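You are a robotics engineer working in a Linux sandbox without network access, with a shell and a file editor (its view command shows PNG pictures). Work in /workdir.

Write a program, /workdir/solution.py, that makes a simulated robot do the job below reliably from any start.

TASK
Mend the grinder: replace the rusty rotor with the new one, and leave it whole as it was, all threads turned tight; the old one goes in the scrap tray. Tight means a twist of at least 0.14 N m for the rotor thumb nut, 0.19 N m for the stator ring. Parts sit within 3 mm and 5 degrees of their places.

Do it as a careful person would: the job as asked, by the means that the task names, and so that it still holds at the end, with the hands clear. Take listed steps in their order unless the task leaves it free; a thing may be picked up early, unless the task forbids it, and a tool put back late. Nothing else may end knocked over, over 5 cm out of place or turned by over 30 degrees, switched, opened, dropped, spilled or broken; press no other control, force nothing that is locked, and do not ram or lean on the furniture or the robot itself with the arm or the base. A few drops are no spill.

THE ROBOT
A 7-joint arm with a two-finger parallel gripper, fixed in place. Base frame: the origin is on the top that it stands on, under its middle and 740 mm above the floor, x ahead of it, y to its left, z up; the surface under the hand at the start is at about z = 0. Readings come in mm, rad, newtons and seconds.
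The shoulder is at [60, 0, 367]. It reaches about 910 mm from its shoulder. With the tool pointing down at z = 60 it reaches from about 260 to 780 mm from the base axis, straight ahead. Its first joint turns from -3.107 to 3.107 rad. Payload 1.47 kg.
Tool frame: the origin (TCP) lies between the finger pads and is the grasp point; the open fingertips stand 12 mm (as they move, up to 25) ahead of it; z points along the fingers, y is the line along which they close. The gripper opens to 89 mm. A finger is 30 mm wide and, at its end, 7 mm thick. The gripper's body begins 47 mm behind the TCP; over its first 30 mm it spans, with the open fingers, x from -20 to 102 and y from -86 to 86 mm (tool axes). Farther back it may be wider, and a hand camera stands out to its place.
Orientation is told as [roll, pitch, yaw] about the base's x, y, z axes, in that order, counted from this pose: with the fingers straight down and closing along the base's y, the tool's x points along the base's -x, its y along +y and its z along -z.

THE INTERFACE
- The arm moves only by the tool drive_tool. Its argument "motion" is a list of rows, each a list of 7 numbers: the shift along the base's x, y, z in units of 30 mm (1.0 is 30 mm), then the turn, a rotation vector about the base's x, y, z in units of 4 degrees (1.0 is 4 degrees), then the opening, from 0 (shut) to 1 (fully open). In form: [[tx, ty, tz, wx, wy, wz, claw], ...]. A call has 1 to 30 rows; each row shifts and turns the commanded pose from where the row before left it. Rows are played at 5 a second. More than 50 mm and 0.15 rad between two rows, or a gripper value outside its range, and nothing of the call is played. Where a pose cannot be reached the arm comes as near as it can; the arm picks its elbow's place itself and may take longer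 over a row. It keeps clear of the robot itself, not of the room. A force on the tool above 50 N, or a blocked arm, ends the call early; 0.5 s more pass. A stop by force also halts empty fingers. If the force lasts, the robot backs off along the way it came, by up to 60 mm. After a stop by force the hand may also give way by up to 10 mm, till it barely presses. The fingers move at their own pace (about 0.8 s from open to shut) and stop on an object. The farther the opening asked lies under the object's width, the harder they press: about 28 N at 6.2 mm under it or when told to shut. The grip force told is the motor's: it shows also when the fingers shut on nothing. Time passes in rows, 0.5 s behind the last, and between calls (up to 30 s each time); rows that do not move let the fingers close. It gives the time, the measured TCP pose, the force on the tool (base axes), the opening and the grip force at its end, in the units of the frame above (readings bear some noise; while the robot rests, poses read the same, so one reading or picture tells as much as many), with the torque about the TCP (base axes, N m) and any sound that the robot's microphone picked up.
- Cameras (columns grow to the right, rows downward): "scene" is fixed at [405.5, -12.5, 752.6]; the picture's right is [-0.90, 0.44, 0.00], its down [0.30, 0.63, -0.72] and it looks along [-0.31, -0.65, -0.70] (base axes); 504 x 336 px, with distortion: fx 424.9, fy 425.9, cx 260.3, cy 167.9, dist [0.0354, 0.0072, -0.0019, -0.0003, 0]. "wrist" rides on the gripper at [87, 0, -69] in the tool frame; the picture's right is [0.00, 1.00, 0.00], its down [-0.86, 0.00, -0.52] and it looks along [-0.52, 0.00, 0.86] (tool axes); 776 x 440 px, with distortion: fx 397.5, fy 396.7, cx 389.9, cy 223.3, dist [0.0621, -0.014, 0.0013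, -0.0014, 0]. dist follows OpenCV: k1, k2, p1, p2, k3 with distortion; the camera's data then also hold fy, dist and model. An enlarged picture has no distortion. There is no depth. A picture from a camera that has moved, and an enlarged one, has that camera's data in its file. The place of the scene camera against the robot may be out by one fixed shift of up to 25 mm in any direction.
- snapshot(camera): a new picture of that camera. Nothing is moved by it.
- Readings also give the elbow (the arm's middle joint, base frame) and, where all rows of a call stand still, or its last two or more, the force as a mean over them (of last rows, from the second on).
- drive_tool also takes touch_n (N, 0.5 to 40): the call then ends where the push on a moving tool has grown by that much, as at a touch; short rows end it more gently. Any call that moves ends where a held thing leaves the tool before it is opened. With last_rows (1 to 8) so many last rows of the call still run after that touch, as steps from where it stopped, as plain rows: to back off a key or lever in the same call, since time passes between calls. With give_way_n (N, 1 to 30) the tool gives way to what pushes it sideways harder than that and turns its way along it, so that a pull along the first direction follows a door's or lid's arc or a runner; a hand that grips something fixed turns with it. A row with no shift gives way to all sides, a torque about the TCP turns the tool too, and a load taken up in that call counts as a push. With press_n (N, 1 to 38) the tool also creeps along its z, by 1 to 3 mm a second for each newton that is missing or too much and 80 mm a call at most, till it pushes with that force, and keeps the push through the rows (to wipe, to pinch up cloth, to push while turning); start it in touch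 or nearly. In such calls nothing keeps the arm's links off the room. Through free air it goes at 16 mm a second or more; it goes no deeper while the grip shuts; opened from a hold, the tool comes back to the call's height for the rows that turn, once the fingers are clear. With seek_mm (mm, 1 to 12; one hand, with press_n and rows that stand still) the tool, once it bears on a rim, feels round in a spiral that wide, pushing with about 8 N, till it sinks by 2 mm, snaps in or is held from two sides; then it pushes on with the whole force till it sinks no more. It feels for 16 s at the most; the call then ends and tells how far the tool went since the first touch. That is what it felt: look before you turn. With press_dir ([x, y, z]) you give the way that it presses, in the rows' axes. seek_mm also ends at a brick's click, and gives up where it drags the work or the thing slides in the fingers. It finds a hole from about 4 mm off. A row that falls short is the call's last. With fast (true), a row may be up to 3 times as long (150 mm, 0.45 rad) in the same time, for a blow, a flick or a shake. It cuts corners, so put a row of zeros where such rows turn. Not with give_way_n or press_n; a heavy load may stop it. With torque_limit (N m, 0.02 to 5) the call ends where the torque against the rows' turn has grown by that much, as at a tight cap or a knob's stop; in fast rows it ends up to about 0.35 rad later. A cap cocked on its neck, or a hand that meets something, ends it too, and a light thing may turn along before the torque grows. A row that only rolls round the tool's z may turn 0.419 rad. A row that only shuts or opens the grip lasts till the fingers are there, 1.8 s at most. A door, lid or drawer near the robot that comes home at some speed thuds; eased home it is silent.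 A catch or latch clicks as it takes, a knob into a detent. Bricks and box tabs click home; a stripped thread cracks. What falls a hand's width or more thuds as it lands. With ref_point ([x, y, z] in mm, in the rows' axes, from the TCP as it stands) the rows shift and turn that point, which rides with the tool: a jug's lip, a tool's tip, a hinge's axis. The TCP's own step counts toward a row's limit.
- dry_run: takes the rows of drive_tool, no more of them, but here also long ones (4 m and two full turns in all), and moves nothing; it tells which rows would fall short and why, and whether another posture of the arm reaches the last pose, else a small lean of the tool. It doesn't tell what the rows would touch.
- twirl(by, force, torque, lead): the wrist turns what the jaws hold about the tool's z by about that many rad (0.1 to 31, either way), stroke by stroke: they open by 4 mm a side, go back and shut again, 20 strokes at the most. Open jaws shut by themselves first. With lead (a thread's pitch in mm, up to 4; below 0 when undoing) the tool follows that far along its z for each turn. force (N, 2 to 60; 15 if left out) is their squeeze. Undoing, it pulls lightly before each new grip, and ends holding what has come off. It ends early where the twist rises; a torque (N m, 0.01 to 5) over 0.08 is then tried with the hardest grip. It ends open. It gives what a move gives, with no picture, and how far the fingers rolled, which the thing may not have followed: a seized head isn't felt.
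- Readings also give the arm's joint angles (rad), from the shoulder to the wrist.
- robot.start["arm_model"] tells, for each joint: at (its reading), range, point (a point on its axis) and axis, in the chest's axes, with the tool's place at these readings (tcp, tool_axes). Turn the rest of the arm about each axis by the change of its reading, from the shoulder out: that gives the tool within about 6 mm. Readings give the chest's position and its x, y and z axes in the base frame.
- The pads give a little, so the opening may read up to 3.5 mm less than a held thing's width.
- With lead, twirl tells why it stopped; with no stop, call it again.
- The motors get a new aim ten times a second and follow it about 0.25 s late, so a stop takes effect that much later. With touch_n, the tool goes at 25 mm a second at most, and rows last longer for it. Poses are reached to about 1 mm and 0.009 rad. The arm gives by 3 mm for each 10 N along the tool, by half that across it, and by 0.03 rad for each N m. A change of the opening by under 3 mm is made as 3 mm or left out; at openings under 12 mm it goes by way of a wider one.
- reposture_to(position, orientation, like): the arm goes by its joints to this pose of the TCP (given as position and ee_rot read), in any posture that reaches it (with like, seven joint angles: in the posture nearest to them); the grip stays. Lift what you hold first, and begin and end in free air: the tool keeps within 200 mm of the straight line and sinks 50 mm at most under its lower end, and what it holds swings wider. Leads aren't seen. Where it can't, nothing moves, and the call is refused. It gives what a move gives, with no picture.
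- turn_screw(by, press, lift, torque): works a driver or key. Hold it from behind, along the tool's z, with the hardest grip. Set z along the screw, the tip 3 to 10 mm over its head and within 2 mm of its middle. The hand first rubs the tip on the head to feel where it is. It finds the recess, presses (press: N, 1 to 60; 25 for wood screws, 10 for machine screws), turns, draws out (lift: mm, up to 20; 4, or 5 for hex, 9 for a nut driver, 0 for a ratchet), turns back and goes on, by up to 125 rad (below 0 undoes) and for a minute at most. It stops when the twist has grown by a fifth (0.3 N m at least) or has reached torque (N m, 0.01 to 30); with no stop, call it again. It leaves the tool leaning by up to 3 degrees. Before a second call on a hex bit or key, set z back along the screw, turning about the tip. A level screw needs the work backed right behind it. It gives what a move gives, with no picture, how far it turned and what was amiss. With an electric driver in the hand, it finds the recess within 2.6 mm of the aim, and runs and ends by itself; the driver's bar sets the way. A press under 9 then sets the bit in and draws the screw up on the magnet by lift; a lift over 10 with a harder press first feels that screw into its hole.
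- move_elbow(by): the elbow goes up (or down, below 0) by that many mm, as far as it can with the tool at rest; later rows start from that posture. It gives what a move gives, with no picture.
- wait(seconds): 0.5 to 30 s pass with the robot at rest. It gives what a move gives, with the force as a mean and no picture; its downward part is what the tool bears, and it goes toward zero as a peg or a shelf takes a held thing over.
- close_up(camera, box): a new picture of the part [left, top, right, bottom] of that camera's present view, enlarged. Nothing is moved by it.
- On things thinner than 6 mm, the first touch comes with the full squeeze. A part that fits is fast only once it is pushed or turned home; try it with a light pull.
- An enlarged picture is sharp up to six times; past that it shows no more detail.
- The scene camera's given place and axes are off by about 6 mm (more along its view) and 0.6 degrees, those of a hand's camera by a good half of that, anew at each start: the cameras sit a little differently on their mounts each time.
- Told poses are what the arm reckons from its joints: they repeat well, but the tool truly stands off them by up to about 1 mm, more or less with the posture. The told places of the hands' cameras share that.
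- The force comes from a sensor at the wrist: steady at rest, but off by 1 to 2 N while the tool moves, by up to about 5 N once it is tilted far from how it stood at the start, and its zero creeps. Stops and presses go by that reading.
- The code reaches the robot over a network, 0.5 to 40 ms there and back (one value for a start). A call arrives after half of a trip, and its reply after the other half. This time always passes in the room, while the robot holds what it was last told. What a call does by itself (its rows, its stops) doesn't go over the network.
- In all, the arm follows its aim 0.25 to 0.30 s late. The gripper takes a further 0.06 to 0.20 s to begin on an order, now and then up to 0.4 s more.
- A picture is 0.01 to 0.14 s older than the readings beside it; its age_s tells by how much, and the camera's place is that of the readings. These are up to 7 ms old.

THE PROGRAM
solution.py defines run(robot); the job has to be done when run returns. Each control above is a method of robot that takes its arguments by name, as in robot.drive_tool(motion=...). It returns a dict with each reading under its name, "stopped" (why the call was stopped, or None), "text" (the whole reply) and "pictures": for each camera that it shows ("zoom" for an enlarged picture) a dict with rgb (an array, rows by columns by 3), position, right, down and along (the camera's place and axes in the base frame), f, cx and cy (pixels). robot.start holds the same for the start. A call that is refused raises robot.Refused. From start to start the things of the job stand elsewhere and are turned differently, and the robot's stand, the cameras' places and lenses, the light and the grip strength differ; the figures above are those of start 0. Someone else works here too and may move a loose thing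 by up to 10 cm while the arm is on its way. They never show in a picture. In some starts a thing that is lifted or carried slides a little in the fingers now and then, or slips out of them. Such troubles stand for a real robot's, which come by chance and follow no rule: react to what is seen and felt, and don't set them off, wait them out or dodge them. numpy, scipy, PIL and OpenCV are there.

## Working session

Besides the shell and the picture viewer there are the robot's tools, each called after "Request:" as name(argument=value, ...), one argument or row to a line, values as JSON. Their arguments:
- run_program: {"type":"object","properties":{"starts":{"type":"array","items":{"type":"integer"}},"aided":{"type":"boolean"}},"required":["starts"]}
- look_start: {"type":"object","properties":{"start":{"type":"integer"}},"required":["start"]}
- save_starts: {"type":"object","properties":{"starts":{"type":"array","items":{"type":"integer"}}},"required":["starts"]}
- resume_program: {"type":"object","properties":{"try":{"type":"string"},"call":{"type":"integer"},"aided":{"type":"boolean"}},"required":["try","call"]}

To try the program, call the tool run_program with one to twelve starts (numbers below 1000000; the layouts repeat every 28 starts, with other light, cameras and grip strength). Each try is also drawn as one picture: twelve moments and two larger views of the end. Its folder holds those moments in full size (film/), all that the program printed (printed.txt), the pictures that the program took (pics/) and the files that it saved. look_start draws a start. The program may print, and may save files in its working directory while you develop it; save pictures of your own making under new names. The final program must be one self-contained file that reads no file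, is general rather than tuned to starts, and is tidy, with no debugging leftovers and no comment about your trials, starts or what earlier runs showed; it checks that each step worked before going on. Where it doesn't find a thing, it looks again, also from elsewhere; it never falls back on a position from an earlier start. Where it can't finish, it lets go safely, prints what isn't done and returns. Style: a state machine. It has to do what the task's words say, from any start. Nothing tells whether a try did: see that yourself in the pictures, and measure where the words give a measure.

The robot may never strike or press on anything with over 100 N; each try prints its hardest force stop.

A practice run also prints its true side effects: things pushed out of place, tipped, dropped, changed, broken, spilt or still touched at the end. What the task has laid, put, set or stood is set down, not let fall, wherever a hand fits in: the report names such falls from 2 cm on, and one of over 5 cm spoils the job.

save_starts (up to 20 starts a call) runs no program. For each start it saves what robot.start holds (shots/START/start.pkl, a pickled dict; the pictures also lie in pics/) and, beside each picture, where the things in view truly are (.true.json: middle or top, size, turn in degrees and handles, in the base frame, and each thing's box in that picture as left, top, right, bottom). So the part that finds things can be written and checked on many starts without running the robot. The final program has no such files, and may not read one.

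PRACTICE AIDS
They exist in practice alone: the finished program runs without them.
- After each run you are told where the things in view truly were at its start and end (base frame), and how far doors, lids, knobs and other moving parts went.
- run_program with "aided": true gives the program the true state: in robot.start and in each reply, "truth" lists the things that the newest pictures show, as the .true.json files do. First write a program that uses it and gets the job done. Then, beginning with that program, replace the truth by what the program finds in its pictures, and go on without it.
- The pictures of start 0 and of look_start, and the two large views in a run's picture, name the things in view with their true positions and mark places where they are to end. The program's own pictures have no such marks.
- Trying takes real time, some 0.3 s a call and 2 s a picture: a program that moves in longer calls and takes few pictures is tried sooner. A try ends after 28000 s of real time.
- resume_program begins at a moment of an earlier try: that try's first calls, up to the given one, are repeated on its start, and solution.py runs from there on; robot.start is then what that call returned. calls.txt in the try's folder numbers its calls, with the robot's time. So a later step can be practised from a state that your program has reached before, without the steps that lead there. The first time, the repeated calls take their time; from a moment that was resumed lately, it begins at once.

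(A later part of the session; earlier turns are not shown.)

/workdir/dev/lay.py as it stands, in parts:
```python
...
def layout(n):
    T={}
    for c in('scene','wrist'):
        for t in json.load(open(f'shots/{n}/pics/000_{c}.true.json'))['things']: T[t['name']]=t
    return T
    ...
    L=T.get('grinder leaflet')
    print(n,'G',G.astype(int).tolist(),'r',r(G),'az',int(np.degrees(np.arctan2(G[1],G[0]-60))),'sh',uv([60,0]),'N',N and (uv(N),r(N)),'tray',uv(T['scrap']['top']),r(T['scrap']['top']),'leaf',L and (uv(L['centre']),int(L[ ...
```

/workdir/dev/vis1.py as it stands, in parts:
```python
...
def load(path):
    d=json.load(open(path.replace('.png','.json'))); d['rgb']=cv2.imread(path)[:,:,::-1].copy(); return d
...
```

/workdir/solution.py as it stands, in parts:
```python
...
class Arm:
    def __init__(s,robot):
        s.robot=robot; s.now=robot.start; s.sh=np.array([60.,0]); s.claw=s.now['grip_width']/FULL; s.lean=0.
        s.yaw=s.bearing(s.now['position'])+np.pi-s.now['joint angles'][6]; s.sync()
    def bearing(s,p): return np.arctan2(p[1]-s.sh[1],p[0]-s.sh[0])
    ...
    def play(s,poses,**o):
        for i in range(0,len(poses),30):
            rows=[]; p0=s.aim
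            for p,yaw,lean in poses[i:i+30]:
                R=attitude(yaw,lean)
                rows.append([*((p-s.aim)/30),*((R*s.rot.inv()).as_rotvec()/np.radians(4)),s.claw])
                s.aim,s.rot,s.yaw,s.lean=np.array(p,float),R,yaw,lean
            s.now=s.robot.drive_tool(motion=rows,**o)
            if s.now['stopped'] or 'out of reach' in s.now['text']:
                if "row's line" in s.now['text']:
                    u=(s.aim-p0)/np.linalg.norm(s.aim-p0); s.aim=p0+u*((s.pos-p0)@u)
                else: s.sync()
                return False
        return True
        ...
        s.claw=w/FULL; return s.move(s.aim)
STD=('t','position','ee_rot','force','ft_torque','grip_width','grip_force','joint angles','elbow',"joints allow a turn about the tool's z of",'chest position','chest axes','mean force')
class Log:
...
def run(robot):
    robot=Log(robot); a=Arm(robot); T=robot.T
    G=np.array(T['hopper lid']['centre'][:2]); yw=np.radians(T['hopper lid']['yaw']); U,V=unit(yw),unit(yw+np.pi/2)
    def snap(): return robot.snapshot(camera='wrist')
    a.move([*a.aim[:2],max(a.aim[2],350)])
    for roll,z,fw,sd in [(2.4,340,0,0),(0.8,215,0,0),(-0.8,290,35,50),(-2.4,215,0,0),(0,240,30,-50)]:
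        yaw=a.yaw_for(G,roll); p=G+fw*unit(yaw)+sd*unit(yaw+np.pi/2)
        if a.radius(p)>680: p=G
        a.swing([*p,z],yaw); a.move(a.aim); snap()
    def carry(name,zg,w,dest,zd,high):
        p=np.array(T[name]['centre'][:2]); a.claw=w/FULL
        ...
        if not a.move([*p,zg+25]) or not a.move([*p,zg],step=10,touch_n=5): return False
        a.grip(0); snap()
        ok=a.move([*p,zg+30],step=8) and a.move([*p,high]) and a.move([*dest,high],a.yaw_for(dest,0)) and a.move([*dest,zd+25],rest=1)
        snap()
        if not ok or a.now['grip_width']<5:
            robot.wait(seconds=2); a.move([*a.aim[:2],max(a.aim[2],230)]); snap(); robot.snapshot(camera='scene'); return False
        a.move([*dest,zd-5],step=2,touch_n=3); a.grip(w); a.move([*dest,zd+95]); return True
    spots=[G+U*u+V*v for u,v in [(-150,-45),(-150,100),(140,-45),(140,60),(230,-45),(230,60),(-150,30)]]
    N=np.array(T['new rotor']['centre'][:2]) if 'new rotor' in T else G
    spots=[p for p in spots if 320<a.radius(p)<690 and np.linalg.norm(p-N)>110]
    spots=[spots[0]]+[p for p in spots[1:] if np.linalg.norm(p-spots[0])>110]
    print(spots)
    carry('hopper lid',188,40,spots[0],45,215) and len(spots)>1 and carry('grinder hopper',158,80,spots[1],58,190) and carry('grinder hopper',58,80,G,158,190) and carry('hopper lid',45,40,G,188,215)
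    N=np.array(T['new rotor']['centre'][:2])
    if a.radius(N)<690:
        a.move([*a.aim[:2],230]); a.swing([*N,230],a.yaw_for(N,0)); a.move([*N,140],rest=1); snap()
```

View /workdir/pics/m.png

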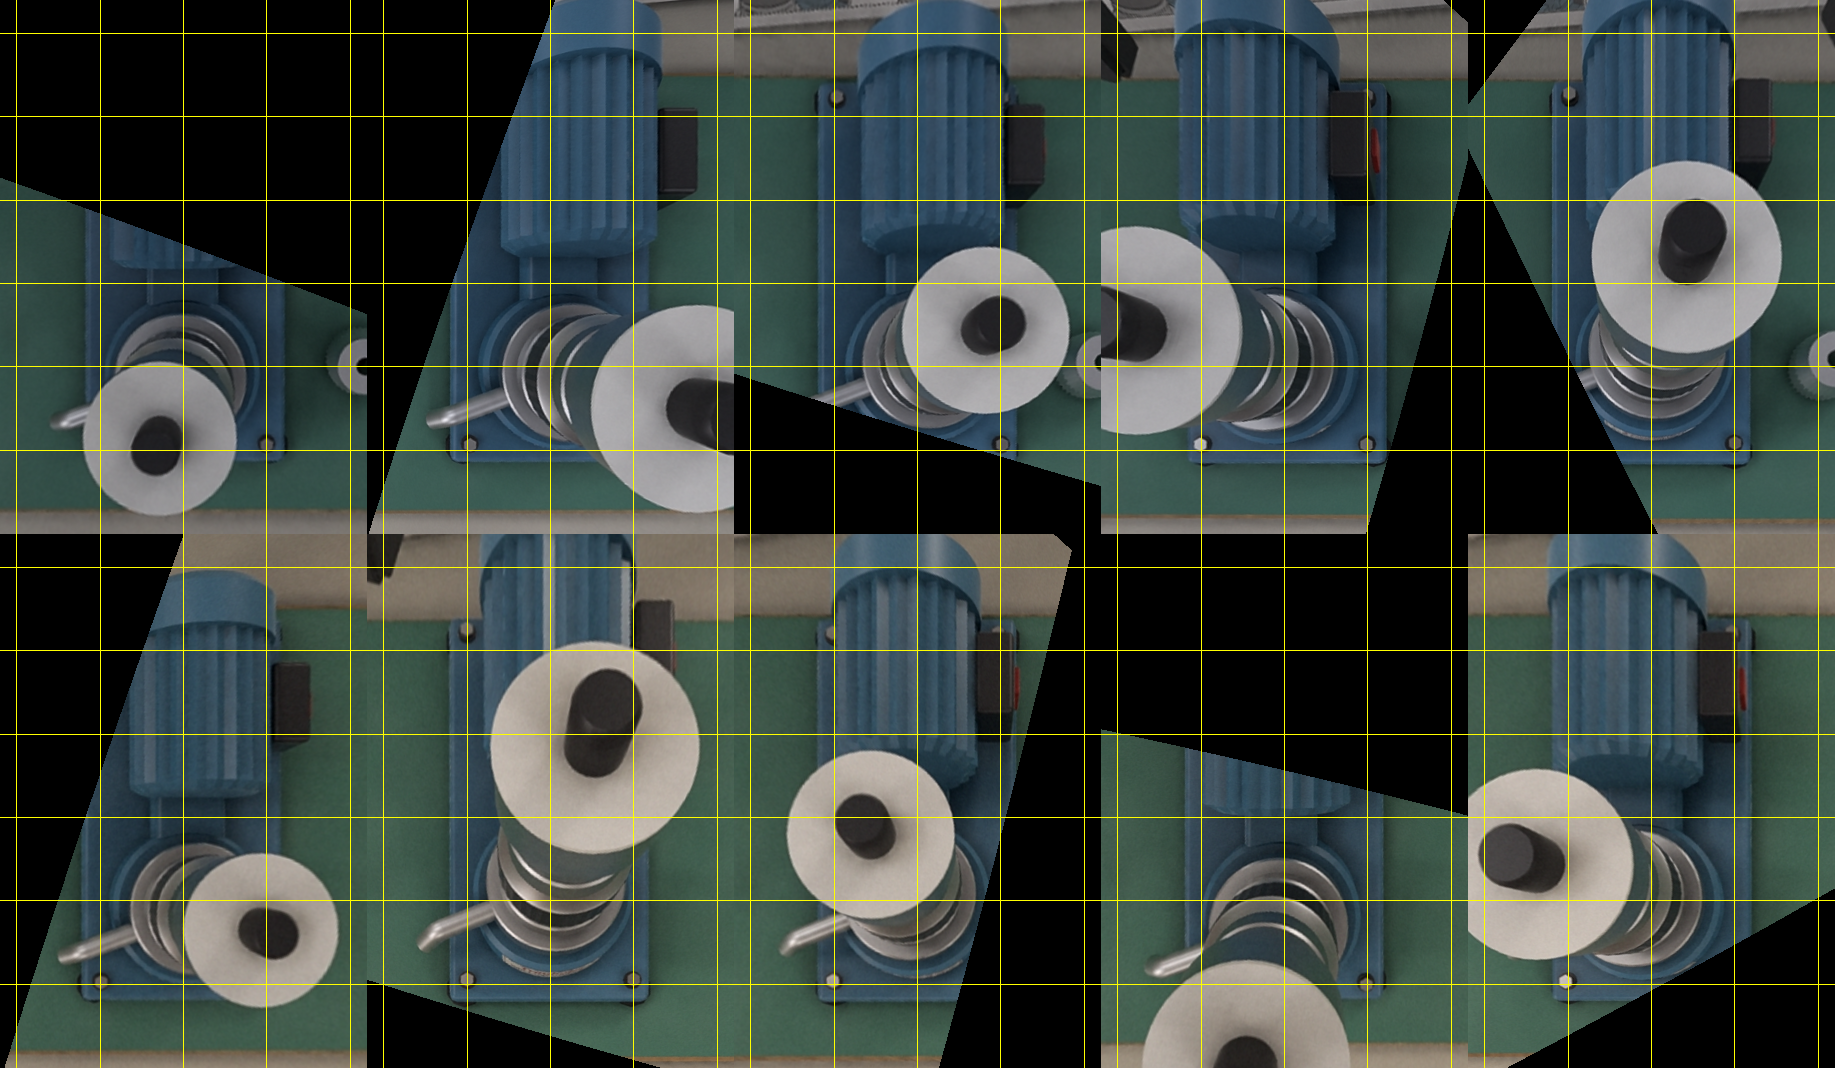

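```bash
cd /workdir; cat > dev/main.py <<'E'
"""Replace the rusty rotor of the colloid grinder and put the grinder together again.

Lengths are in mm and angles in rad, in the robot's base frame unless told otherwise.
The grinder's frame has its origin on the spindle, v towards the motor and u towards the switch.
"""
from dataclasses import dataclass

import cv2
import numpy as np
from scipy.optimize import least_squares
from scipy.spatial.transform import Rotation

FULL_OPENING = 88.8
FINGER_AHEAD = 25.0         # the fingertips stand this far ahead of the TCP at most
STROKE = 2.4                # the wrist rolls this far to either side
NEAREST = 290.0             # least distance of the hand from the shoulder's axis

TABLE_Z, BOARD_Z, TRAY_Z, PLATE_Z = 0.0, 9.0, 13.0, 22.0
MOTOR_TOP, SPINDLE_TOP, TRAY_TOP = 104.0, 103.0, 35.0
FLANGE_Z, FLANGE = 59.0, [(35.9, 0.0)]
BACK_OF_BOARD = 200.0       # v behind which the leaflet stands

# colours as (least hue, greatest hue, least saturation)
GREEN, BLUE, RED = (120, 180, 0.2), (188, 230, 0.35), (-20, 9, 0.55)
BRASS, RUST = (28, 65, 0.3), (5, 32, 0.35)


class Fault(Exception):
    """A step did not work; the job can go on once the robot has looked again."""


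class Stuck(Exception):
    """The job cannot be finished."""


@dataclass(eq=False)
class Part:
    """A round part. Heights other than `seat` count from its foot."""
    name: str
    seat: float             # z of the foot in the whole grinder
    height: float
    radius: float
    grip: float             # height of the TCP when it is held
    width: float            # what the fingers read when it is held
    opening: float          # opening with which the fingers pass it
    circles: list           # (radius, height) of the edges that show from above
    colour: tuple = None    # of its top face; None for bare steel or white
    pitch: float = 0.0
    thread: float = 0.0     # length of thread in engagement
    twist: float = 0.0      # least twist that counts as tight, N m
    foot: np.ndarray = None     # where it was seen last
    turned: float = 0.0         # how far it was turned since the start


def grinder_parts():
    rotor = dict(seat=69, height=24, radius=20, grip=28, width=40, opening=58, circles=[(16.1, 24), (5.3, 24)])
    return (Part('hopper lid', 152, 26, 30, 36, 18, 42, [(29.7, 9)]),
            Part('hopper', 109, 50, 29, 49, 58, 80, [(27.4, 50), (29.0, 50)]),
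            Part('stator ring', 59, 60, 29, 36, 57, 76, [(17.9, 60), (25.0, 60)], None, 1.5, 5, 0.19),
            Part('thumb nut', 93, 14, 12, 27, 23.5, 40, [(11.8, 14), (4.3, 14)], BRASS, 1.25, 8, 0.14),
            Part('rusty rotor', colour=RUST, **rotor),
            Part('new rotor', **rotor))


# ---------------------------------------------------------------- geometry

def unit(angle):
    return np.stack([np.cos(angle), np.sin(angle)], -1)


def wrap(angle):
    return (angle + np.pi) % (2 * np.pi) - np.pi


def at(xy, z):
    """The points of the plan xy at the height z."""
    xy = np.asarray(xy, float)[..., :2]
    return np.concatenate([xy, np.full(xy.shape[:-1] + (1,), float(z))], -1)


def apart(a, b):
    """Distance in the plan."""
    return np.linalg.norm(np.asarray(a)[..., :2] - np.asarray(b)[..., :2], axis=-1)


def grid(middle, cells, step):
    """A square of points in the plan, `cells` steps to each side of its middle."""
    line = np.arange(-cells, cells + 1) * step
    return np.asarray(middle, float)[:2] + np.stack(np.meshgrid(line, line, indexing='ij'), -1)


def attitude(heading, lean):
    """The tool's turn from straight down: camera towards `heading`, fingers leaning that way."""
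    return Rotation.from_euler('xyz', [0, lean, heading + np.pi])


def tool_axes(heading, lean):
    return attitude(heading, lean).as_matrix() * [-1, 1, -1]


# ---------------------------------------------------------------- pictures

class View:
    """A picture and its camera. `mount` corrects the camera's told place and turn, in its own axes."""

    def __init__(self, picture, mount=np.zeros(6)):
        self.picture = picture
        self.rgb = np.asarray(picture['rgb'], np.float32)
        self.remount(mount)

    def remount(self, mount):
        axes = np.array([self.picture[key] for key in ('right', 'down', 'along')], float).T
        self.eye = np.array(self.picture['position'], float) + axes @ mount[:3]
        self.axes = axes @ Rotation.from_rotvec(mount[3:]).as_matrix()

    def colours(self, points):
        """The colours at a 2-D array of points, and which of them lie in the picture."""
        camera = self.picture
        rays = (points - self.eye) @ self.axes
        x, y = np.moveaxis(np.clip(rays[..., :2] / np.maximum(rays[..., 2:], 1e-3), -1.5, 1.5), -1, 0)
        k1, k2, p1, p2, k3 = camera.get('dist', [0] * 5)
        r2 = x * x + y * y
        gain = 1 + r2 * (k1 + r2 * (k2 + r2 * k3))
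        column = camera['cx'] + camera['f'] * (x * gain + 2 * p1 * x * y + p2 * (r2 + 2 * x * x))
        row = camera['cy'] + camera.get('fy', camera['f']) * (y * gain + p1 * (r2 + 2 * y * y) + 2 * p2 * x * y)
        rows, columns = self.rgb.shape[:2]
        seen = (column > 1) & (column < columns - 2) & (row > 1) & (row < rows - 2)
        rgb = cv2.remap(self.rgb, column.astype(np.float32), row.astype(np.float32), cv2.INTER_CUBIC,
                        borderMode=cv2.BORDER_REPLICATE)
        return np.maximum(rgb, 0), seen

    def shows(self, colour, points):
        """Which of the points have that colour."""
        rgb, seen = self.colours(points)
        hue, saturation, value = np.moveaxis(cv2.cvtColor(rgb, cv2.COLOR_RGB2HSV), -1, 0)
        return seen & ((hue - colour[0]) % 360 < colour[1] - colour[0]) & (saturation > colour[2]) & (value > 15)

    def rays(self, points):
        return (points - self.eye) @ self.axes

    def meet(self, rays, z):
        """Where rays, in the camera's axes, meet the height z."""
        ways = rays @ self.axes.T
        return self.eye + ways * (z - self.eye[2]) / ways[:, 2:]

    def circle_scores(self, near, cells, step, radius, z):
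        """For each middle on a grid, how much of a level circle round it runs along edges (0 to 1)."""
        rim = int(radius / step) + 5
        rgb, seen = self.colours(at(grid(near, cells + rim, step), z))
        gx, gy = np.gradient(cv2.GaussianBlur(np.sqrt(rgb + 8), (0, 0), 1.2), axis=(0, 1))
        weight = (seen / ((gx * gx + gy * gy).sum(-1) + 0.05)).astype(np.float32)
        x, y = np.moveaxis(grid((0, 0), rim, step), -1, 0)
        band = np.exp(-0.5 * ((np.hypot(x, y) - radius) / step) ** 2)
        band, twice = band / band.sum(), 2 * np.arctan2(y, x)
        scores = (cv2.filter2D((gx * gx - gy * gy).sum(-1) * weight, -1, band * np.cos(twice))
                  + cv2.filter2D((2 * gx * gy).sum(-1) * weight, -1, band * np.sin(twice)))
        return scores[rim:-rim, rim:-rim]

    def candidates(self, circles, near, reach, least):
        """Feet at the height of `near` and within `reach` of it over which such circles show, best first."""
        step = float(np.clip((self.eye[2] - near[2] - circles[0][1]) / 280, 0.5, 1.2))
        cells = int(reach / step)
        scores = np.mean([self.circle_scores(near, cells, step, r, near[2] + h) for r, h in circles], 0)
        peaks = (scores >= cv2.dilate(scores, np.ones((15, 15)))) & (scores > least)
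        return at(grid(near, cells, step)[peaks], near[2])[np.argsort(-scores[peaks])][:6]

    def edge(self, middle, radius, span):
        """Rays to the strongest edge within `span` of a level circle, at 72 places round it."""
        ways = unit(np.arange(72) * np.pi / 36)
        radii = radius + np.arange(-span - 0.5, span + 0.51, 0.1)
        rgb, seen = self.colours(at(middle[:2] + ways[:, None] * radii[:, None], middle[2]))
        slope = np.linalg.norm(np.gradient(cv2.GaussianBlur(rgb, (9, 1), 2.0), axis=1), axis=-1)[:, 4:-4]
        best = slope.argmax(1)
        clear = (best > 0) & (best < slope.shape[1] - 1) & seen.all(1) & (slope.max(1) > 0.8)
        return self.rays(at(middle[:2] + ways * radii[best + 4, None], middle[2])[clear])

    def fit(self, circles, foot, level=True):
        """The foot that fits the circles' edges best, and the share of them that agree.

        With `level` the foot keeps its height; without, the circles' size in the picture tells it.
        """
        def misses(guess):
            z = foot[2] if level else guess[2]
            return np.concatenate([apart(self.meet(rays, z + h), guess) - r for rays, (r, h) in zip(edges, circles)])

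        foot = np.array(foot, float)
        for span in (1.0, 0.7):
            edges = [self.edge(foot + [0, 0, h], r, span) for r, h in circles]
            if sum(map(len, edges)) < 12:
                return foot, 0.0
            foot = least_squares(misses, foot, loss='cauchy', f_scale=0.2).x
        return foot, np.sum(np.abs(misses(foot)) < 0.4) / (72 * len(circles))

    def resembles(self, part, foot):
        """Whether the top face of a part at that foot has the part's colours."""
        ways = unit(np.arange(36) * np.pi / 18)[:, None]
        radius, height = part.circles[0]
        face = at(foot[:2] + ways * radius * np.array([[0.6], [0.8]]), foot[2] + height)
        if part.colour:
            return self.shows(part.colour, face).mean() > 0.5
        if height < part.height:
            knob = at(foot[:2] + ways * [[2], [5]], foot[2] + part.height)
            return np.median(self.colours(knob)[0]) < 0.55 * np.median(self.colours(face)[0])
        return part.height > 30 or max(self.shows(c, face).mean() for c in (RUST, BRASS)) < 0.3

    def find(self, part, near, reach):
        """The foot of the part, if it stands at the height of `near` and within `reach` of it."""
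        for foot in self.candidates(part.circles, near, reach, 0.4):
            foot, share = self.fit(part.circles, foot)
            if share > 0.4 and self.resembles(part, foot):
                return foot
        return None


def largest_patch(mask):
    count, labels, stats, _ = cv2.connectedComponentsWithStats(mask.astype(np.uint8))
    return labels == 1 + stats[1:, cv2.CC_STAT_AREA].argmax() if count > 1 else mask


def filled(mask):
    """The convex hull of a mask."""
    hull = np.zeros(mask.shape, np.uint8)
    if mask.any():
        cv2.fillConvexPoly(hull, cv2.convexHull(cv2.findNonZero(mask.astype(np.uint8))), 1)
    return hull > 0


def spot_grinder(view):
    """Roughly the middle of the blue machine on the green board, or None."""
    plan = grid((0, 0), 250, 4.0)
    green = cv2.morphologyEx(view.shows(GREEN, at(plan, BOARD_Z)).astype(np.uint8), cv2.MORPH_OPEN, np.ones((3, 3)))
    board = filled(largest_patch(cv2.dilate(green, np.ones((9, 9)))))
    blue = largest_patch(view.shows(BLUE, at(plan, MOTOR_TOP / 2)) & board)
    return plan[blue].mean(0) if blue.sum() > 300 else None


def calibrate(views, lid, feet):
    """The wrist camera's mount and the lid's foot that agree best with these views of the lid."""
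    def misses(guess):
        parts = [guess[:3] / 3.5, guess[3:6] / 0.007]
        for view, rays in zip(views, edges):
            view.remount(guess[:6])
            parts.append(apart(view.meet(rays, lid.seat + height), guess[6:]) - radius)
        return np.concatenate(parts)

    radius, height = lid.circles[0]
    guess = np.r_[np.zeros(6), np.mean(feet, 0)[:2]]
    for span in (3.0, 1.5, 1.0):
        edges = [view.edge(foot + [0, 0, height], radius, span) for view, foot in zip(views, feet)]
        guess = least_squares(misses, guess, x_scale=[1] * 3 + [0.005] * 3 + [1] * 2, loss='soft_l1').x
        error = np.median(np.abs(misses(guess)[6:]))
        feet = [at(guess[6:], lid.seat)] * len(views)
    return guess[:6], feet[0], error


# ---------------------------------------------------------------- the arm

class Arm:
    """Drives the tool and keeps track of its commanded pose: aim, heading and lean."""

    def __init__(self, robot):
        self.robot, self.now = robot, robot.start
        self.shoulder = np.add(self.now['chest position'], self.now['arm_model']['point'][1])
        self.opening = min(self.now['grip_width'], FULL_OPENING)
        self.heading = self.bearing(self.position) - self.now['joint angles'][6]
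        self.adopt_measured_pose()

    @property
    def position(self):
        return np.array(self.now['position'], float)

    @property
    def roll(self):
        return self.bearing(self.aim) - self.heading

    def adopt_measured_pose(self):
        self.aim, self.turn = self.position, Rotation.from_euler('xyz', self.now['ee_rot'])
        self.heading += wrap(self.now['ee_rot'][2] - np.pi - self.heading)
        self.lean = self.now['ee_rot'][1] if self.now['ee_rot'][1] > 0.03 else 0.0

    def bearing(self, point):
        return np.arctan2(point[1] - self.shoulder[1], point[0] - self.shoulder[0])

    def reach(self, z, lean=0.0):
        """How far from the shoulder's axis the TCP gets at that height, with a margin."""
        wrist_drop = self.shoulder[2] - z - 247 * np.cos(lean) + 76 * np.sin(lean)
        return np.sqrt(649 ** 2 - wrist_drop ** 2) + 76 * np.cos(lean) + 247 * np.sin(lean) - 12

    def lean_for(self, point):
        """The least lean with which the TCP reaches the point."""
        leans = np.arange(0, 0.75, 0.05)
        return leans[min(np.sum(self.reach(point[2], leans) < apart(point, self.shoulder)), len(leans) - 1)]

    def within_reach(self, point, lean=0.0):
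        distance = np.clip(apart(point, self.shoulder), NEAREST, self.reach(point[2], lean))
        return at(self.shoulder[:2] + distance * unit(self.bearing(point)), point[2])

    def play(self, poses, **limits):
        """Goes through (aim, heading, lean) poses. Tells whether one of the given limits stopped it."""
        for first in range(0, len(poses), 30):
            rows, origin = [], self.aim
            for aim, heading, lean in poses[first:first + 30]:
                turn = attitude(heading, lean)
                rotation = (turn * self.turn.inv()).as_rotvec() / np.radians(4)
                rows.append([*(aim - self.aim) / 30, *rotation, self.opening / FULL_OPENING])
                self.aim, self.turn, self.heading, self.lean = aim, turn, heading, lean
            self.now = self.robot.drive_tool(motion=np.array(rows).tolist(), **limits)
            stopped, text = self.now['stopped'], self.now['text']
            if not stopped and 'out of reach' not in text:
                continue
            if "row's line" in text:
                way = (self.aim - origin) / np.linalg.norm(self.aim - origin)
                self.aim = origin + way * ((self.position - origin) @ way)
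            else:
                self.adopt_measured_pose()
            if limits and stopped and 'asked' in stopped:
                return True
            raise Fault(stopped or 'a pose is out of reach')
        return False

    def move(self, aim, heading=None, step=40.0, rate=0.13, rest=0, **limits):
        """Goes straight to `aim` in rows of `step` mm and `rate` rad at most, then stands for `rest` rows."""
        shift, turn = aim - self.aim, 0.0 if heading is None else heading - self.heading
        count = int(np.ceil(max(1, np.linalg.norm(shift) / step, abs(turn) / rate)))
        shares = np.minimum(np.arange(1, count + rest + 1) / count, 1)
        return self.play([(self.aim + s * shift, self.heading + s * turn, self.lean) for s in shares], **limits)

    def move_z(self, z, **options):
        return self.move(at(self.aim, z), **options)

    def swing(self, aim, heading, lean):
        """Goes to a pose on an arc round the shoulder."""
        here = np.array([apart(self.aim, self.shoulder), self.bearing(self.aim), self.aim[2], self.heading, self.lean])
        there = np.array([apart(aim, self.shoulder), self.bearing(aim), aim[2], heading, lean])
        way = there - here
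        length = np.linalg.norm([way[0], way[1] * max(here[0], there[0]), way[2]])
        count = int(np.ceil(max(1, length / 45, np.hypot(way[3], way[4]) / 0.13)))
        stops = here + np.arange(1, count + 1)[:, None] / count * way
        self.play([(at(self.shoulder[:2] + r * unit(b), z), h, tilt) for r, b, z, h, tilt in stops])

    def set_opening(self, opening):
        self.opening = opening
        self.move(self.aim)


def hand_outline(opening):
    """Points on the underside of the fingers and the gripper's body, in the tool frame."""
    fingers = [(x, side * (opening / 2 + y), z) for x in (-15, 15) for side in (-1, 1)
               for y, z in ((0, FINGER_AHEAD), (8, FINGER_AHEAD), (14, 0), (22, -20), (35, -35))]
    body = [(x, y, -47) for x in np.linspace(-20, 102, 7) for y in np.linspace(-86, 86, 9)]
    wrist = [(x, y, -77) for x in (-55, 115) for y in (-50, 0, 50)]
    return np.array(fingers + body + wrist, float)


# ---------------------------------------------------------------- the job

class Job:
    """The state machine. Each state is a method that returns the next state."""

    def __init__(self, robot):
        self.robot, self.arm = robot, Arm(robot)
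        self.parts = self.lid, self.hopper, self.ring, self.nut, self.old_rotor, self.new_rotor = grinder_parts()
        covers = [self.lid, self.hopper, self.ring, self.nut]
        self.steps = ([(part, 'board') for part in covers] + [(self.old_rotor, 'tray')]
                      + [(part, 'grinder') for part in [self.new_rotor] + covers[::-1]])
        self.mount = np.zeros(6)
        self.axis = self.frame = self.tray = self.board = None
        self.hold = None        # the held part's foot in the tool frame
        self.faults = 0

    def run(self):
        state = self.find_grinder
        try:
            while state:
                try:
                    state = state()
                except (Fault, self.robot.Refused) as fault:
                    state = self.after_fault(fault)
        except Stuck as reason:
            self.give_up(reason)

    @property
    def part(self):
        return self.steps[0][0]

    # ------------------------------------------------------------ what stands where

    def to_base(self, uv):
        return self.axis + np.asarray(uv, float) @ self.frame

    def to_grinder(self, points):
        return (np.asarray(points)[..., :2] - self.axis) @ self.frame.T

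    def on_axis(self, part):
        return part.foot is not None and apart(part.foot, self.axis) < 12

    def standing(self):
        return [part for part in self.parts if part.foot is not None and (self.hold is None or part is not self.part)]

    def column_top(self):
        return max([SPINDLE_TOP] + [part.foot[2] + part.height for part in self.standing() if self.on_axis(part)])

    def clearance(self, points):
        """The least distance of points (along the last axis but one) from what stands about, but for the part in work."""
        blocks = [  # middle (u, v), half sizes, radius of the corners, top
            ((0, 56), (60, 114), 0, PLATE_Z + 5), ((0, 115), (40, 60), 0, MOTOR_TOP), ((50, 115), (15, 25), 0, 85),
            ((-55, -22), (22, 12), 0, FLANGE_Z), ((0, 0), (0, 0), 45, FLANGE_Z), ((0, 0), (0, 0), 30, self.column_top()),
            (self.to_grinder(self.tray), (57, 57), 0, TRAY_TOP), (self.to_grinder((0, 0)), (0, 0), 200, 90)]
        blocks += [((0, BACK_OF_BOARD + 100 + top / 2), (330, 120), 0, top) for top in (60, 130, 200, 270)]
        blocks += [(self.to_grinder(part.foot), (0, 0), part.radius, part.foot[2] + part.height)
                   for part in self.standing() if part is not self.part]
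        uv, gaps = self.to_grinder(points), []
        for middle, half, radius, top in blocks:
            beside = np.linalg.norm(np.maximum(np.abs(uv - middle) - half, 0), axis=-1) - radius
            gaps.append(np.maximum(beside, points[..., 2] - top).min(-1))
        return np.min(gaps, 0)

    def best_heading(self, foot, lean=0.0):
        """The heading that leaves the open hand room at the part in work, and how much room."""
        rolls = np.zeros(1) if lean else np.arange(-2.8, 2.81, 0.1)
        headings = self.arm.bearing(foot) - rolls
        outline = hand_outline(self.part.opening) - self.nominal_hold(lean)
        room = self.clearance(np.array([foot + outline @ tool_axes(heading, lean).T for heading in headings]))
        best = np.argmax(np.minimum(room, 22) - 2 * np.abs(rolls))
        return headings[best], room[best]

    def nominal_hold(self, lean):
        """The foot of the part in work in the tool frame, so that the fingertips stay above it."""
        height = self.part.grip + 15 * np.sin(lean) - FINGER_AHEAD * (1 - np.cos(lean))
        return tool_axes(0, lean).T @ [12 * np.sin(lean), 0, -height]

    def parking_spot(self):
        """A bare spot of the board, near the grinder, where the hand has room."""
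        plan, bare = self.board
        inside = cv2.distanceTransform(bare.astype(np.uint8), cv2.DIST_L2, 5) * apart(plan[0, 0], plan[0, 1])
        spots, inside = plan[::4, ::4].reshape(-1, 2), inside[::4, ::4].ravel()
        distance = apart(spots, self.arm.shoulder)
        others = np.min([apart(spots, part.foot) for part in self.standing()], 0)
        usable = (inside > self.part.radius + 5) & (others > 75) & (distance > NEAREST + 20) & (distance < self.arm.reach(220) - 10)
        cost = apart(spots, self.axis) / 10 + np.maximum(50 - inside, 0) + np.maximum(105 - others, 0) / 2
        best, best_cost = None, np.inf
        for index in np.flatnonzero(usable)[np.argsort(cost[usable])]:
            if cost[index] >= best_cost:
                break
            foot = at(spots[index], BOARD_Z)
            heading, room = self.best_heading(foot, self.arm.lean)
            total = cost[index] + 3 * max(20 - room, 0) + 4 * abs(self.arm.bearing(foot) - heading)
            if room > 5 and total < best_cost:
                best, best_cost = (foot, heading), total
        if best is None:
            raise Stuck('there is no room on the board')
        return best

    def floor_at(self, xy):
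        """The height of what a loose part would stand on there."""
        u, v = self.to_grinder(xy)
        plan, bare = self.board
        if abs(u) < 60 and -58 < v < 170:
            return PLATE_Z
        if np.abs(self.to_grinder(xy) - self.to_grinder(self.tray)).max() < 50:
            return TRAY_Z
        return BOARD_Z if apart(plan[filled(bare)], xy).min() < 5 else TABLE_Z

    # ------------------------------------------------------------ moving and looking

    def fly(self, aim, heading, lean=0.0):
        """Goes to a pose over everything on the board."""
        hang = FINGER_AHEAD if self.hold is None else self.part.grip
        cruise = max(self.column_top(), MOTOR_TOP) + hang + 22
        if apart(aim, self.arm.aim) < 15 and abs(heading - self.arm.heading) < 0.2:
            cruise = min(cruise, aim[2])
        if self.arm.aim[2] < cruise - 1:
            self.arm.move(self.arm.within_reach(at(self.arm.aim, cruise), self.arm.lean))
        self.arm.swing(self.arm.within_reach(at(aim, max(cruise, aim[2])), lean), heading, lean)
        self.arm.move(self.arm.within_reach(aim, lean), rest=1)

    def look(self):
        return View(self.robot.snapshot(camera='wrist')['pictures']['wrist'], self.mount)

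    def look_from(self, aim, roll=0.0):
        """A picture from a pose near `aim`; the hand leans to see what lies beyond its reach."""
        lean = 0.0 if roll else min(self.arm.lean_for(aim), 0.5)
        aim = self.arm.within_reach(aim, lean)
        self.fly(aim, self.arm.bearing(aim) - roll, lean)
        return self.look()

    def board_views(self):
        """Pictures along the board, from high up."""
        across = np.arctan2(*self.frame[1, ::-1])
        for u, side in ((170, 0), (-170, 0), (300, np.pi), (-300, np.pi), (-100, np.pi), (100, np.pi)):
            aim = self.to_base((u, 40))
            roll = np.clip(wrap(self.arm.bearing(aim) - across - np.pi + side), -STROKE, STROKE)
            yield self.look_from(at(aim, 300), roll + 0.01)

    def find_tray(self, view):
        """The middle of the red tray, if all of it shows."""
        plan = grid(self.axis, 160, 3.0)
        red = filled(largest_patch(view.shows(RED, at(plan, TRAY_TOP - 8))))
        whole = view.colours(at(plan, TRAY_TOP - 8))[1][cv2.dilate(red.astype(np.uint8), np.ones((5, 5))) > 0].all()
        return plan[red].mean(0) if whole and red.sum() * 9 > 95 ** 2 else None

    def update_axis(self, view):
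        """Measures the spindle's place by the flange round it."""
        for near in view.candidates(FLANGE, at(self.axis, FLANGE_Z), 15, 0.2)[:1]:
            middle, share = view.fit(FLANGE, near)
            if share > 0.25:
                self.axis = middle[:2]
                return True
        return False

    def held(self):
        return self.arm.opening == 0 and abs(self.arm.now['grip_width'] - self.part.width) < 4

    def aim_for(self, foot, heading, lean=0.0):
        """Where the TCP has to be for the held part to stand at `foot`."""
        return foot - tool_axes(heading, lean) @ self.hold

    def let_go(self, opening=None):
        """Opens the fingers and draws them off the part."""
        if self.hold is not None:
            self.part.foot = self.arm.position + tool_axes(self.arm.heading, self.arm.lean) @ self.hold
            self.part.turned += self.arm.heading
            self.hold = None
        self.arm.set_opening(opening or self.part.opening)
        self.arm.move_z(self.arm.aim[2] + 45, step=20)

    # ------------------------------------------------------------ states: getting to know the place

    def find_grinder(self):
        """Looks for the lid: first where the scene camera shows the grinder, then all round the robot."""
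        arm = self.arm
        arm.move_z(max(arm.aim[2], 340))
        middle = spot_grinder(View(self.robot.snapshot(camera='scene')['pictures']['scene']))
        places = [arm.shoulder[:2] + 560 * unit(bearing) for bearing in np.arange(-1.6, 1.7, 0.4)]
        for place in ([] if middle is None else [middle] * 2) + places:
            aim = arm.within_reach(at(place, 330))
            roll = 0.0 if abs(arm.roll) > 1 and apart(aim, arm.aim) < 5 else np.copysign(STROKE, arm.roll)
            arm.swing(aim, arm.bearing(aim) - roll, 0.0)
            arm.move(aim)
            for foot in (view := self.look()).candidates(self.lid.circles, at(aim, self.lid.seat), 220, 0.5):
                if view.resembles(self.lid, foot):
                    self.axis = foot[:2]
                    return self.calibrate_camera
        raise Stuck('the grinder was not found')

    def calibrate_camera(self):
        """Sees the lid from all sides, which tells how the wrist camera sits and where the spindle is."""
        arm, side = self.arm, np.copysign(1, self.arm.roll)
        views, feet = [], []
        for roll, z, shift in ((2.4, 225, (0, 0)), (1.2, 320, (-30, 50)), (0.0, 225, (-25, -45)),
                               (-1.2, 290, (-35, 45)), (-2.4, 225, (0, 0))):
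            heading = arm.bearing(self.axis) - side * roll
            aim = arm.within_reach(at(self.axis + shift @ unit(heading + np.array([0, np.pi / 2])), z))
            arm.swing(aim, heading, 0.0)
            arm.move(aim)
            view = View(self.look().picture)
            for foot in view.candidates(self.lid.circles, at(self.axis, self.lid.seat), 30, 0.4)[:1]:
                views.append(view)
                feet.append(foot)
        if len(views) < 4:
            raise Fault('the lid does not show from all sides')
        self.mount, foot, error = calibrate(views, self.lid, feet)
        if error > 0.5:
            raise Fault('the views of the lid do not agree')
        self.axis = foot[:2]
        for part in self.parts[:-1]:
            part.foot = at(foot, part.seat)

        def plate_match(yaw):
            self.frame = unit(yaw + np.array([0, np.pi / 2]))
            inside, outside = (at(self.to_base([[(s * u, v) for v in range(-50, 170, 5)] for s in (-1, 1)]), PLATE_Z)
                               for u in (56, 65))
            return sum(view.shows(BLUE, inside).sum() + view.shows(GREEN, outside).sum() for view in views)

        plate_match(max(np.radians(np.arange(360)), key=plate_match))
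        return self.survey

    def survey(self):
        """Maps the bare board and finds the tray and the new rotor."""
        plan = grid(self.axis, 110, 4.0)
        bare = np.zeros(plan.shape[:2], bool)
        for count, view in enumerate(self.board_views(), 1):
            bare |= view.shows(GREEN, at(plan, BOARD_Z))
            if self.tray is None:
                self.tray = self.find_tray(view)
            if self.new_rotor.foot is None:
                self.new_rotor.foot = view.find(self.new_rotor, at(self.arm.aim, BOARD_Z), 260)
            if count > 1 and self.tray is not None and self.new_rotor.foot is not None:
                self.board = plan, cv2.morphologyEx(bare.astype(np.uint8), cv2.MORPH_CLOSE, np.ones((2, 2))) > 0
                return self.begin_step
        raise Stuck('the scrap tray was not found' if self.tray is None else 'the new rotor was not found')

    # ------------------------------------------------------------ states: taking a part

    def begin_step(self):
        if not self.steps:
            return self.finish
        return self.look_at_tray if self.steps[0][1] == 'tray' else self.locate

    def look_at_tray(self):
        tray = self.find_tray(self.look_from(at(self.tray, 250)))
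        if tray is None:
            tray = next((t for t in map(self.find_tray, self.board_views()) if t is not None), None)
        if tray is None:
            raise Stuck('the scrap tray was not found')
        self.tray = tray
        return self.locate

    def locate(self):
        """Stands the hand over the part and measures its place."""
        arm, part = self.arm, self.part
        for _ in range(3):
            lean = arm.lean_for(part.foot + [0, 0, part.grip]) and arm.lean_for(at(part.foot, 150)) + 0.05
            if self.on_axis(part):
                heading = arm.bearing(self.axis) - (STROKE if part.pitch else 0.0)
            else:
                heading = self.best_heading(part.foot, lean)[0]
            arm.opening = part.opening
            self.fly(part.foot + [0, 0, max(part.grip, part.height) + 75], heading, lean)
            view = self.look()
            foot = view.find(part, part.foot, 30)
            if foot is None:
                return self.search
            shift, part.foot = apart(foot, part.foot), foot
            if shift < 6:
                return self.grasp
        raise Fault(f'the {part.name} is not where it seemed to be')

    def search(self):
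        """Looks for a part that is not where it was left."""
        part = self.part

        def views():
            for roll in (0.0, 1.6, -1.6):
                yield self.look_from(at(self.to_base(np.minimum(self.to_grinder(part.foot), (np.inf, 110))), 250), roll)
            yield from self.board_views()

        for view in views():
            for near, reach in ((at(self.arm.aim, BOARD_Z), 250), (at(self.axis, part.seat), 8), (at(self.arm.aim, TABLE_Z), 250)):
                foot = view.find(part, near, reach)
                if foot is not None and self.to_grinder(foot)[1] < BACK_OF_BOARD:
                    part.foot = foot if reach < 10 else at(foot, self.floor_at(foot))
                    self.count_fault(f'the {part.name} does not stay in place')
                    return self.locate
        raise Stuck(f'the {part.name} was not found standing anywhere')

    def grasp(self):
        arm, part = self.arm, self.part
        hold = self.nominal_hold(arm.lean)
        aim = part.foot - tool_axes(arm.heading, arm.lean) @ hold
        arm.move(at(aim, part.foot[2] + part.height + FINGER_AHEAD + 12))
        if arm.move(aim, step=6, rest=1, touch_n=5):
            raise Fault(f'the fingers met something on their way round the {part.name}')
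        arm.set_opening(0)
        if not self.held():
            raise Fault(f'the fingers missed the {part.name}')
        self.hold = hold
        part.turned -= arm.heading
        self.look()
        return self.unscrew if part.pitch and self.on_axis(part) else self.lift

    def turn(self, angle, rate, **limits):
        """Turns the held part along its thread; above 0 undoes it."""
        arm, part = self.arm, self.part
        heading, z = arm.heading, part.foot[2]
        rise = part.pitch / (2 * np.pi)
        stopped = arm.move(self.aim_for(at(self.axis, z + angle * rise), heading + angle), heading + angle, rate=rate, **limits)
        part.foot = at(self.axis, z + (arm.heading - heading) * rise)
        if not self.held():
            raise Fault(f'the fingers lost the {part.name}')
        return stopped

    def regrip(self, roll):
        """Takes the part on its thread anew, with the wrist at that roll."""
        arm, part = self.arm, self.part
        arm.set_opening(part.width + 12)
        self.hold = self.nominal_hold(0.0)
        heading = arm.bearing(self.axis) - roll
        arm.move(self.aim_for(part.foot, heading), heading, rate=0.4 if apart(arm.aim, self.axis) < 0.01 else 0.4)
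        arm.set_opening(0)
        if not self.held():
            raise Fault(f'the fingers missed the {part.name}')

    def unscrew(self):
        """Undoes the part stroke by stroke, till a light pull brings it off its thread."""
        arm, part = self.arm, self.part
        self.axis = part.foot[:2]
        thread_end = part.seat + part.thread
        while part.foot[2] < thread_end + 2 * part.pitch:
            self.turn(arm.roll + STROKE, 0.4)
            if part.foot[2] > thread_end - 0.2:
                aim, z = arm.aim, arm.position[2]
                arm.move_z(aim[2] + 7, step=1.5, touch_n=9)
                if arm.position[2] > z + 4:
                    return self.lift
                arm.move(aim)
            self.regrip(STROKE)
        raise Fault(f'the {part.name} does not come off its thread')

    def lift(self):
        arm, part = self.arm, self.part
        clear = self.column_top() + part.grip + 5 if self.on_axis(part) else arm.aim[2] + 25
        if arm.move_z(max(clear, arm.aim[2] + 5), step=5, touch_n=15):
            raise Fault(f'the {part.name} sticks')
        if not self.held():
            raise Fault(f'the fingers lost the {part.name}')
        goal = 'board' if arm.lean else self.steps[0][1]
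        return {'board': self.park, 'tray': self.scrap, 'grinder': self.fit}[goal]

    # ------------------------------------------------------------ states: putting a part down

    def lower(self, z):
        """Lowers the held part till it touches, which should be with the TCP at z. Tells how much higher that was."""
        self.arm.move_z(z + 10, step=6, touch_n=5) or self.arm.move_z(z - 6, step=1.5, touch_n=3)
        if not self.held():
            raise Fault(f'the fingers lost the {self.part.name}')
        return self.arm.position[2] - z

    def park(self):
        arm, part = self.arm, self.part
        foot, heading = self.parking_spot()
        aim = self.aim_for(foot, heading, arm.lean)
        self.fly(aim + [0, 0, 75], heading, arm.lean)
        self.look()
        if abs(self.lower(aim[2])) > 5:
            raise Fault(f'the {part.name} did not come down on the board')
        self.let_go()
        part.foot[2] = BOARD_Z
        return self.check_step

    def scrap(self):
        arm, part = self.arm, self.part
        heading = arm.bearing(self.tray)
        place = self.tray - (20 * unit(heading) if arm.lean_for(at(self.tray, 45)) else 0)
        lean = arm.lean_for(at(place, 45))
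        aim = at(place, TRAY_Z + self.hold[2] * np.cos(lean) + part.radius * np.sin(lean))
        self.fly(aim + [0, 0, 60], heading, lean)
        self.look()
        if abs(self.lower(aim[2])) > 8:
            raise Fault(f'the {part.name} did not come down in the tray')
        self.let_go(part.width + 12)
        part.foot[2] = TRAY_Z
        return self.check_step

    def fit(self):
        """Brings the part over the spindle and lowers it to its seat, or to the start of its thread."""
        arm, part = self.arm, self.part
        bearing = arm.bearing(self.axis)
        roll = -STROKE if part.pitch else np.clip(wrap(bearing + part.turned), -STROKE, STROKE)
        self.fly(self.aim_for(at(self.axis, self.column_top() + 30), bearing - roll), bearing - roll)
        self.update_axis(self.look())
        aim = self.aim_for(at(self.axis, part.seat + part.thread), arm.heading)
        arm.move(at(aim, self.column_top() + part.grip + 8))
        if abs(self.lower(aim[2])) > 2.5:
            raise Fault(f'the {part.name} did not go into its place')
        if part.pitch:
            return self.screw_on
        self.let_go()
        part.foot = at(self.axis, part.seat)
        return self.check_step

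    def screw_on(self):
        """Runs the part down its thread, slowly at the end, till the twist rises."""
        arm, part = self.arm, self.part
        part.foot = at(self.axis, part.seat + part.thread - 1)
        arm.move(self.aim_for(part.foot, arm.heading))
        done, length = 0.0, 2 * np.pi * part.thread / part.pitch
        while done < length + 2 * np.pi:
            if arm.roll > STROKE - 0.3:
                self.regrip(-STROKE)
            heading, quick = arm.heading, length - 2.5 - done
            angle = min(STROKE - arm.roll, quick if quick > 0.3 else np.inf)
            stopped = self.turn(-angle, 0.4 if quick > 0.3 else 0.12, torque_limit=1.1 * part.twist)
            done += heading - arm.heading
            part.foot[2] = max(part.foot[2], part.seat)
            if stopped:
                if done < length - np.pi:
                    raise Fault(f'the {part.name} binds on its thread')
                return self.tighten
        raise Fault(f'the {part.name} does not take its thread')

    def tighten(self):
        """Turns the part with a new grip till it resists with more than the twist asked for."""
        part = self.part
        for factor in (1.6, 1.6, 1.25):
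            part.foot[2] = part.seat
            self.regrip(-0.5)
            if self.turn(-0.9, 0.04, torque_limit=factor * part.twist):
                self.let_go()
                part.foot = at(self.axis, part.seat)
                return self.check_step
        raise Fault(f'the {part.name} does not get tight')

    def check_step(self):
        """Looks whether the part stands where it was put."""
        arm, (part, goal) = self.arm, self.steps[0]
        arm.move(arm.within_reach(at(arm.aim, part.foot[2] + max(part.grip, part.height) + 75), arm.lean), rest=1)
        view = self.look()
        foot = view.find(part, part.foot, 45 if goal == 'tray' else 15)
        if foot is None:
            return self.search
        part.foot = foot
        if goal == 'grinder':
            if not self.on_axis(part):
                return self.locate
            self.update_axis(view)
            if apart(foot, self.axis) > 2:
                raise Fault(f'the {part.name} is not seated')
        self.steps.pop(0)
        self.faults = 0
        return self.begin_step

    def finish(self):
        self.arm.move(self.arm.within_reach(at(self.arm.aim, 330)))
        print('The grinder is whole and tight with its new rotor; the rusty one lies in the scrap tray.')

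    # ------------------------------------------------------------ states: when something goes wrong

    def count_fault(self, fault):
        self.faults += 1
        if self.faults > 8:
            raise Stuck(fault)

    def after_fault(self, fault):
        self.count_fault(fault)
        return self.recover

    def recover(self):
        """Frees the hand, so that the part in work can be looked for again."""
        if self.board is None:
            return self.find_grinder
        if self.hold is not None and self.held():
            raise Stuck('holding')
        self.let_go()
        self.part.foot[2] = self.part.seat if self.on_axis(self.part) else self.floor_at(self.part.foot)
        return self.locate

    def give_up(self, reason):
        """Sets down what the hand holds, draws back and tells what is left to do."""
        try:
            if self.hold is not None and self.held():
                self.arm.move_z(FINGER_AHEAD, step=3, touch_n=3)
            if self.arm.opening == 0:
                self.let_go()
            self.arm.move(self.arm.within_reach(at(self.arm.aim, 330), self.arm.lean))
        except (Fault, self.robot.Refused) as fault:
            print(f'The hand could not draw back: {fault}.')
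        print(f'Not finished: {reason}. Still to do:', '; '.join(f'{part.name} to the {goal}' for part, goal in self.steps))


def run(robot):
    Job(robot).run()
E
cat > dev/wrap.py <<'E'


# ======== development wrapper (not part of the final program) ========
import traceback as _tb, time as _time
_LOG=open('log.txt','w')
def _p(*a):
    print(*a,file=_LOG); _LOG.flush()
_STD=('t','position','ee_rot','force','ft_torque','grip_width','grip_force','joint angles','elbow',"joints allow a turn about the tool's z of",'chest position','chest axes','mean force')
class _Log:
    def __init__(s,robot): s._r=robot; s.start=robot.start; s.Refused=robot.Refused; s.n=0; s.T={}; s.note(robot.start); s.last=robot.start; s.rel={}
    def note(s,r):
        for t in r.get('truth',[]): s.T[t['name']]=t
    def __getattr__(s,name):
        def f(**kw):
            s.n+=1
            try: r=getattr(s._r,name)(**kw)
            except s.Refused as e:
                _p('#%d REFUSED'%s.n,e); raise
            old=dict(s.T); s.note(r)
            if 'position' in r and name!='snapshot':
                s.last=r
                extra=' | '.join(l for l in r['text'].split('\n') if l.split(':')[0] not in _STD).replace("; the commanded pose now lies on the row's line, as far along as the tool got",'').replace('the force on the tool changed by as much as was asked','touch').replace('; the commanded pose is now the measured one',';M')
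                _p('#%d %s%s t%.0f'%(s.n,name[:2],len(kw.get('motion',[])) or '',r['t']),r['position'],r['ee_rot'],'F',r.get('mean force',r['force']),'Tz',r['ft_torque'][2],'j7 %.1f'%r['joint angles'][6],'w',r['grip_width'],round(r['grip_force']),extra)
            else: _p('#%d %s'%(s.n,name),kw.get('camera',''),r['text'][:90] if name=='dry_run' else '')
            for k,t in s.T.items():
                if 'centre' in t and k in old and (t['centre'],t['tilt'])!=(old[k]['centre'],old[k]['tilt']):
                    _p('      ~',k,t['centre'],'tilt',t['tilt'],'yaw',t['yaw'],'rel',np.round(np.array(t['centre'])-s.last['position'],1).tolist())
            return r
        return f
def _fmt(x):
    if isinstance(x,np.ndarray): return str(np.round(x,2).tolist()) if x.size<9 else 'arr'
    if isinstance(x,(tuple,list)): return '('+', '.join(map(_fmt,x))+')'
    if isinstance(x,(float,np.floating)): return '%.2f'%x
    if isinstance(x,Part): return x.name
    return getattr(x,'__name__',None) or (str(x) if isinstance(x,(str,int,bool,np.bool_,type(None),Exception)) else '.')
_EV=[]
def _trace(cls,name,enter=False):
    f=getattr(cls,name)
    def g(self,*a,**k):
        if enter: _p('== %s [%s]'%(name,self.steps[0][0].name if self.steps else ''),*map(_fmt,a))
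        if name in('after_fault','search','give_up'): _EV.append('%s#%d:%s'%(self.steps[0][0].name if self.steps else '',self.robot.n,str(a[0])[:45] if a else name))
        r=f(self,*a,**k)
        if not enter: _p('   .',name,*map(_fmt,a),'->',_fmt(r),_fmt(self.axis) if name=='update_axis' else '')
        return r
    g.__name__=name; setattr(cls,name,g)
for _n in STATES.split():
    if hasattr(Job,_n): _trace(Job,_n,True)
for _n in TRACED.split():
    for _c in (Job,View):
        if hasattr(_c,_n) and not (_c is Job and _n in STATES.split()): _trace(_c,_n)
def run(robot):
    robot=_Log(robot); job=Job(robot)
    try:
        if 'PRE' in globals(): PRE(job)
        job.run()
    except Exception:
        _p(_tb.format_exc()); print(_tb.format_exc()[-300:])
    _p('MOUNT',job.mount.tolist()); _p('EVENTS',_EV)
    print('t %.0f'%robot.last['t'],'; '.join(_EV)[:300])
E
cat > build.sh <<'E'
#!/bin/bash
cd /workdir
{ cat dev/main.py; cat dev/names.py; [ -n "$1" ] && cat $1; cat dev/wrap.py; } > solution.py; python3 -c "import ast;ast.parse(open('solution.py').read())"
E
cat > dev/names.py <<'E'
STATES='find_grinder calibrate_camera survey look_at_tray locate search grasp unscrew lift park scrap fit screw_on tighten check_step finish after_fault recover give_up'
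TRACED='find fit resembles find_tray update_axis parking_spot lower'
E
chmod +x build.sh; ./build.sh
cat > dev/t5.py <<'E'
import sys,pickle; sys.path.insert(0,'dev')
from main import *; from lay import layout
for n in range(28):
    s=pickle.load(open(f'shots/{n}/start.pkl','rb')); T=layout(n); G=np.array(T['hopper lid']['centre'][:2]); y=np.radians(T['hopper lid']['yaw'])
    m=spot_grinder(View(s['pictures']['scene'])); print(n,None if m is None else np.round(unit(y+np.array([0,np.pi/2]))@(m-G)),end='; ')
E
python3 dev/t5.py
```

```text
0 [ 4. 79.]; 1 [20. 57.]; 2 [-29.  79.]; 3 [42. 74.]; 4 [-7. 66.]; 5 [ 4. 59.]; 6 [16. 85.]; 7 [33. 50.]; 8 [19. 46.]; 9 [14. 57.]; 10 [21. 27.]; 11 [-28.  96.]; 12 [-28.  62.]; 13 [14. 62.]; 14 [20. 66.]; 15 [27. 75.]; 16 [ 9. 61.]; 17 [ 7. 97.]; 18 [10. 64.]; 19 [-10.  71.]; 20 [-0. 68.]; 21 [30. 36.]; 22 [ 4. 69.]; 23 [-22. 116.]; 24 [-36.  77.]; 25 [-54.  62.]; 26 [-24.  82.]; 27 [38. 28.]; 
```

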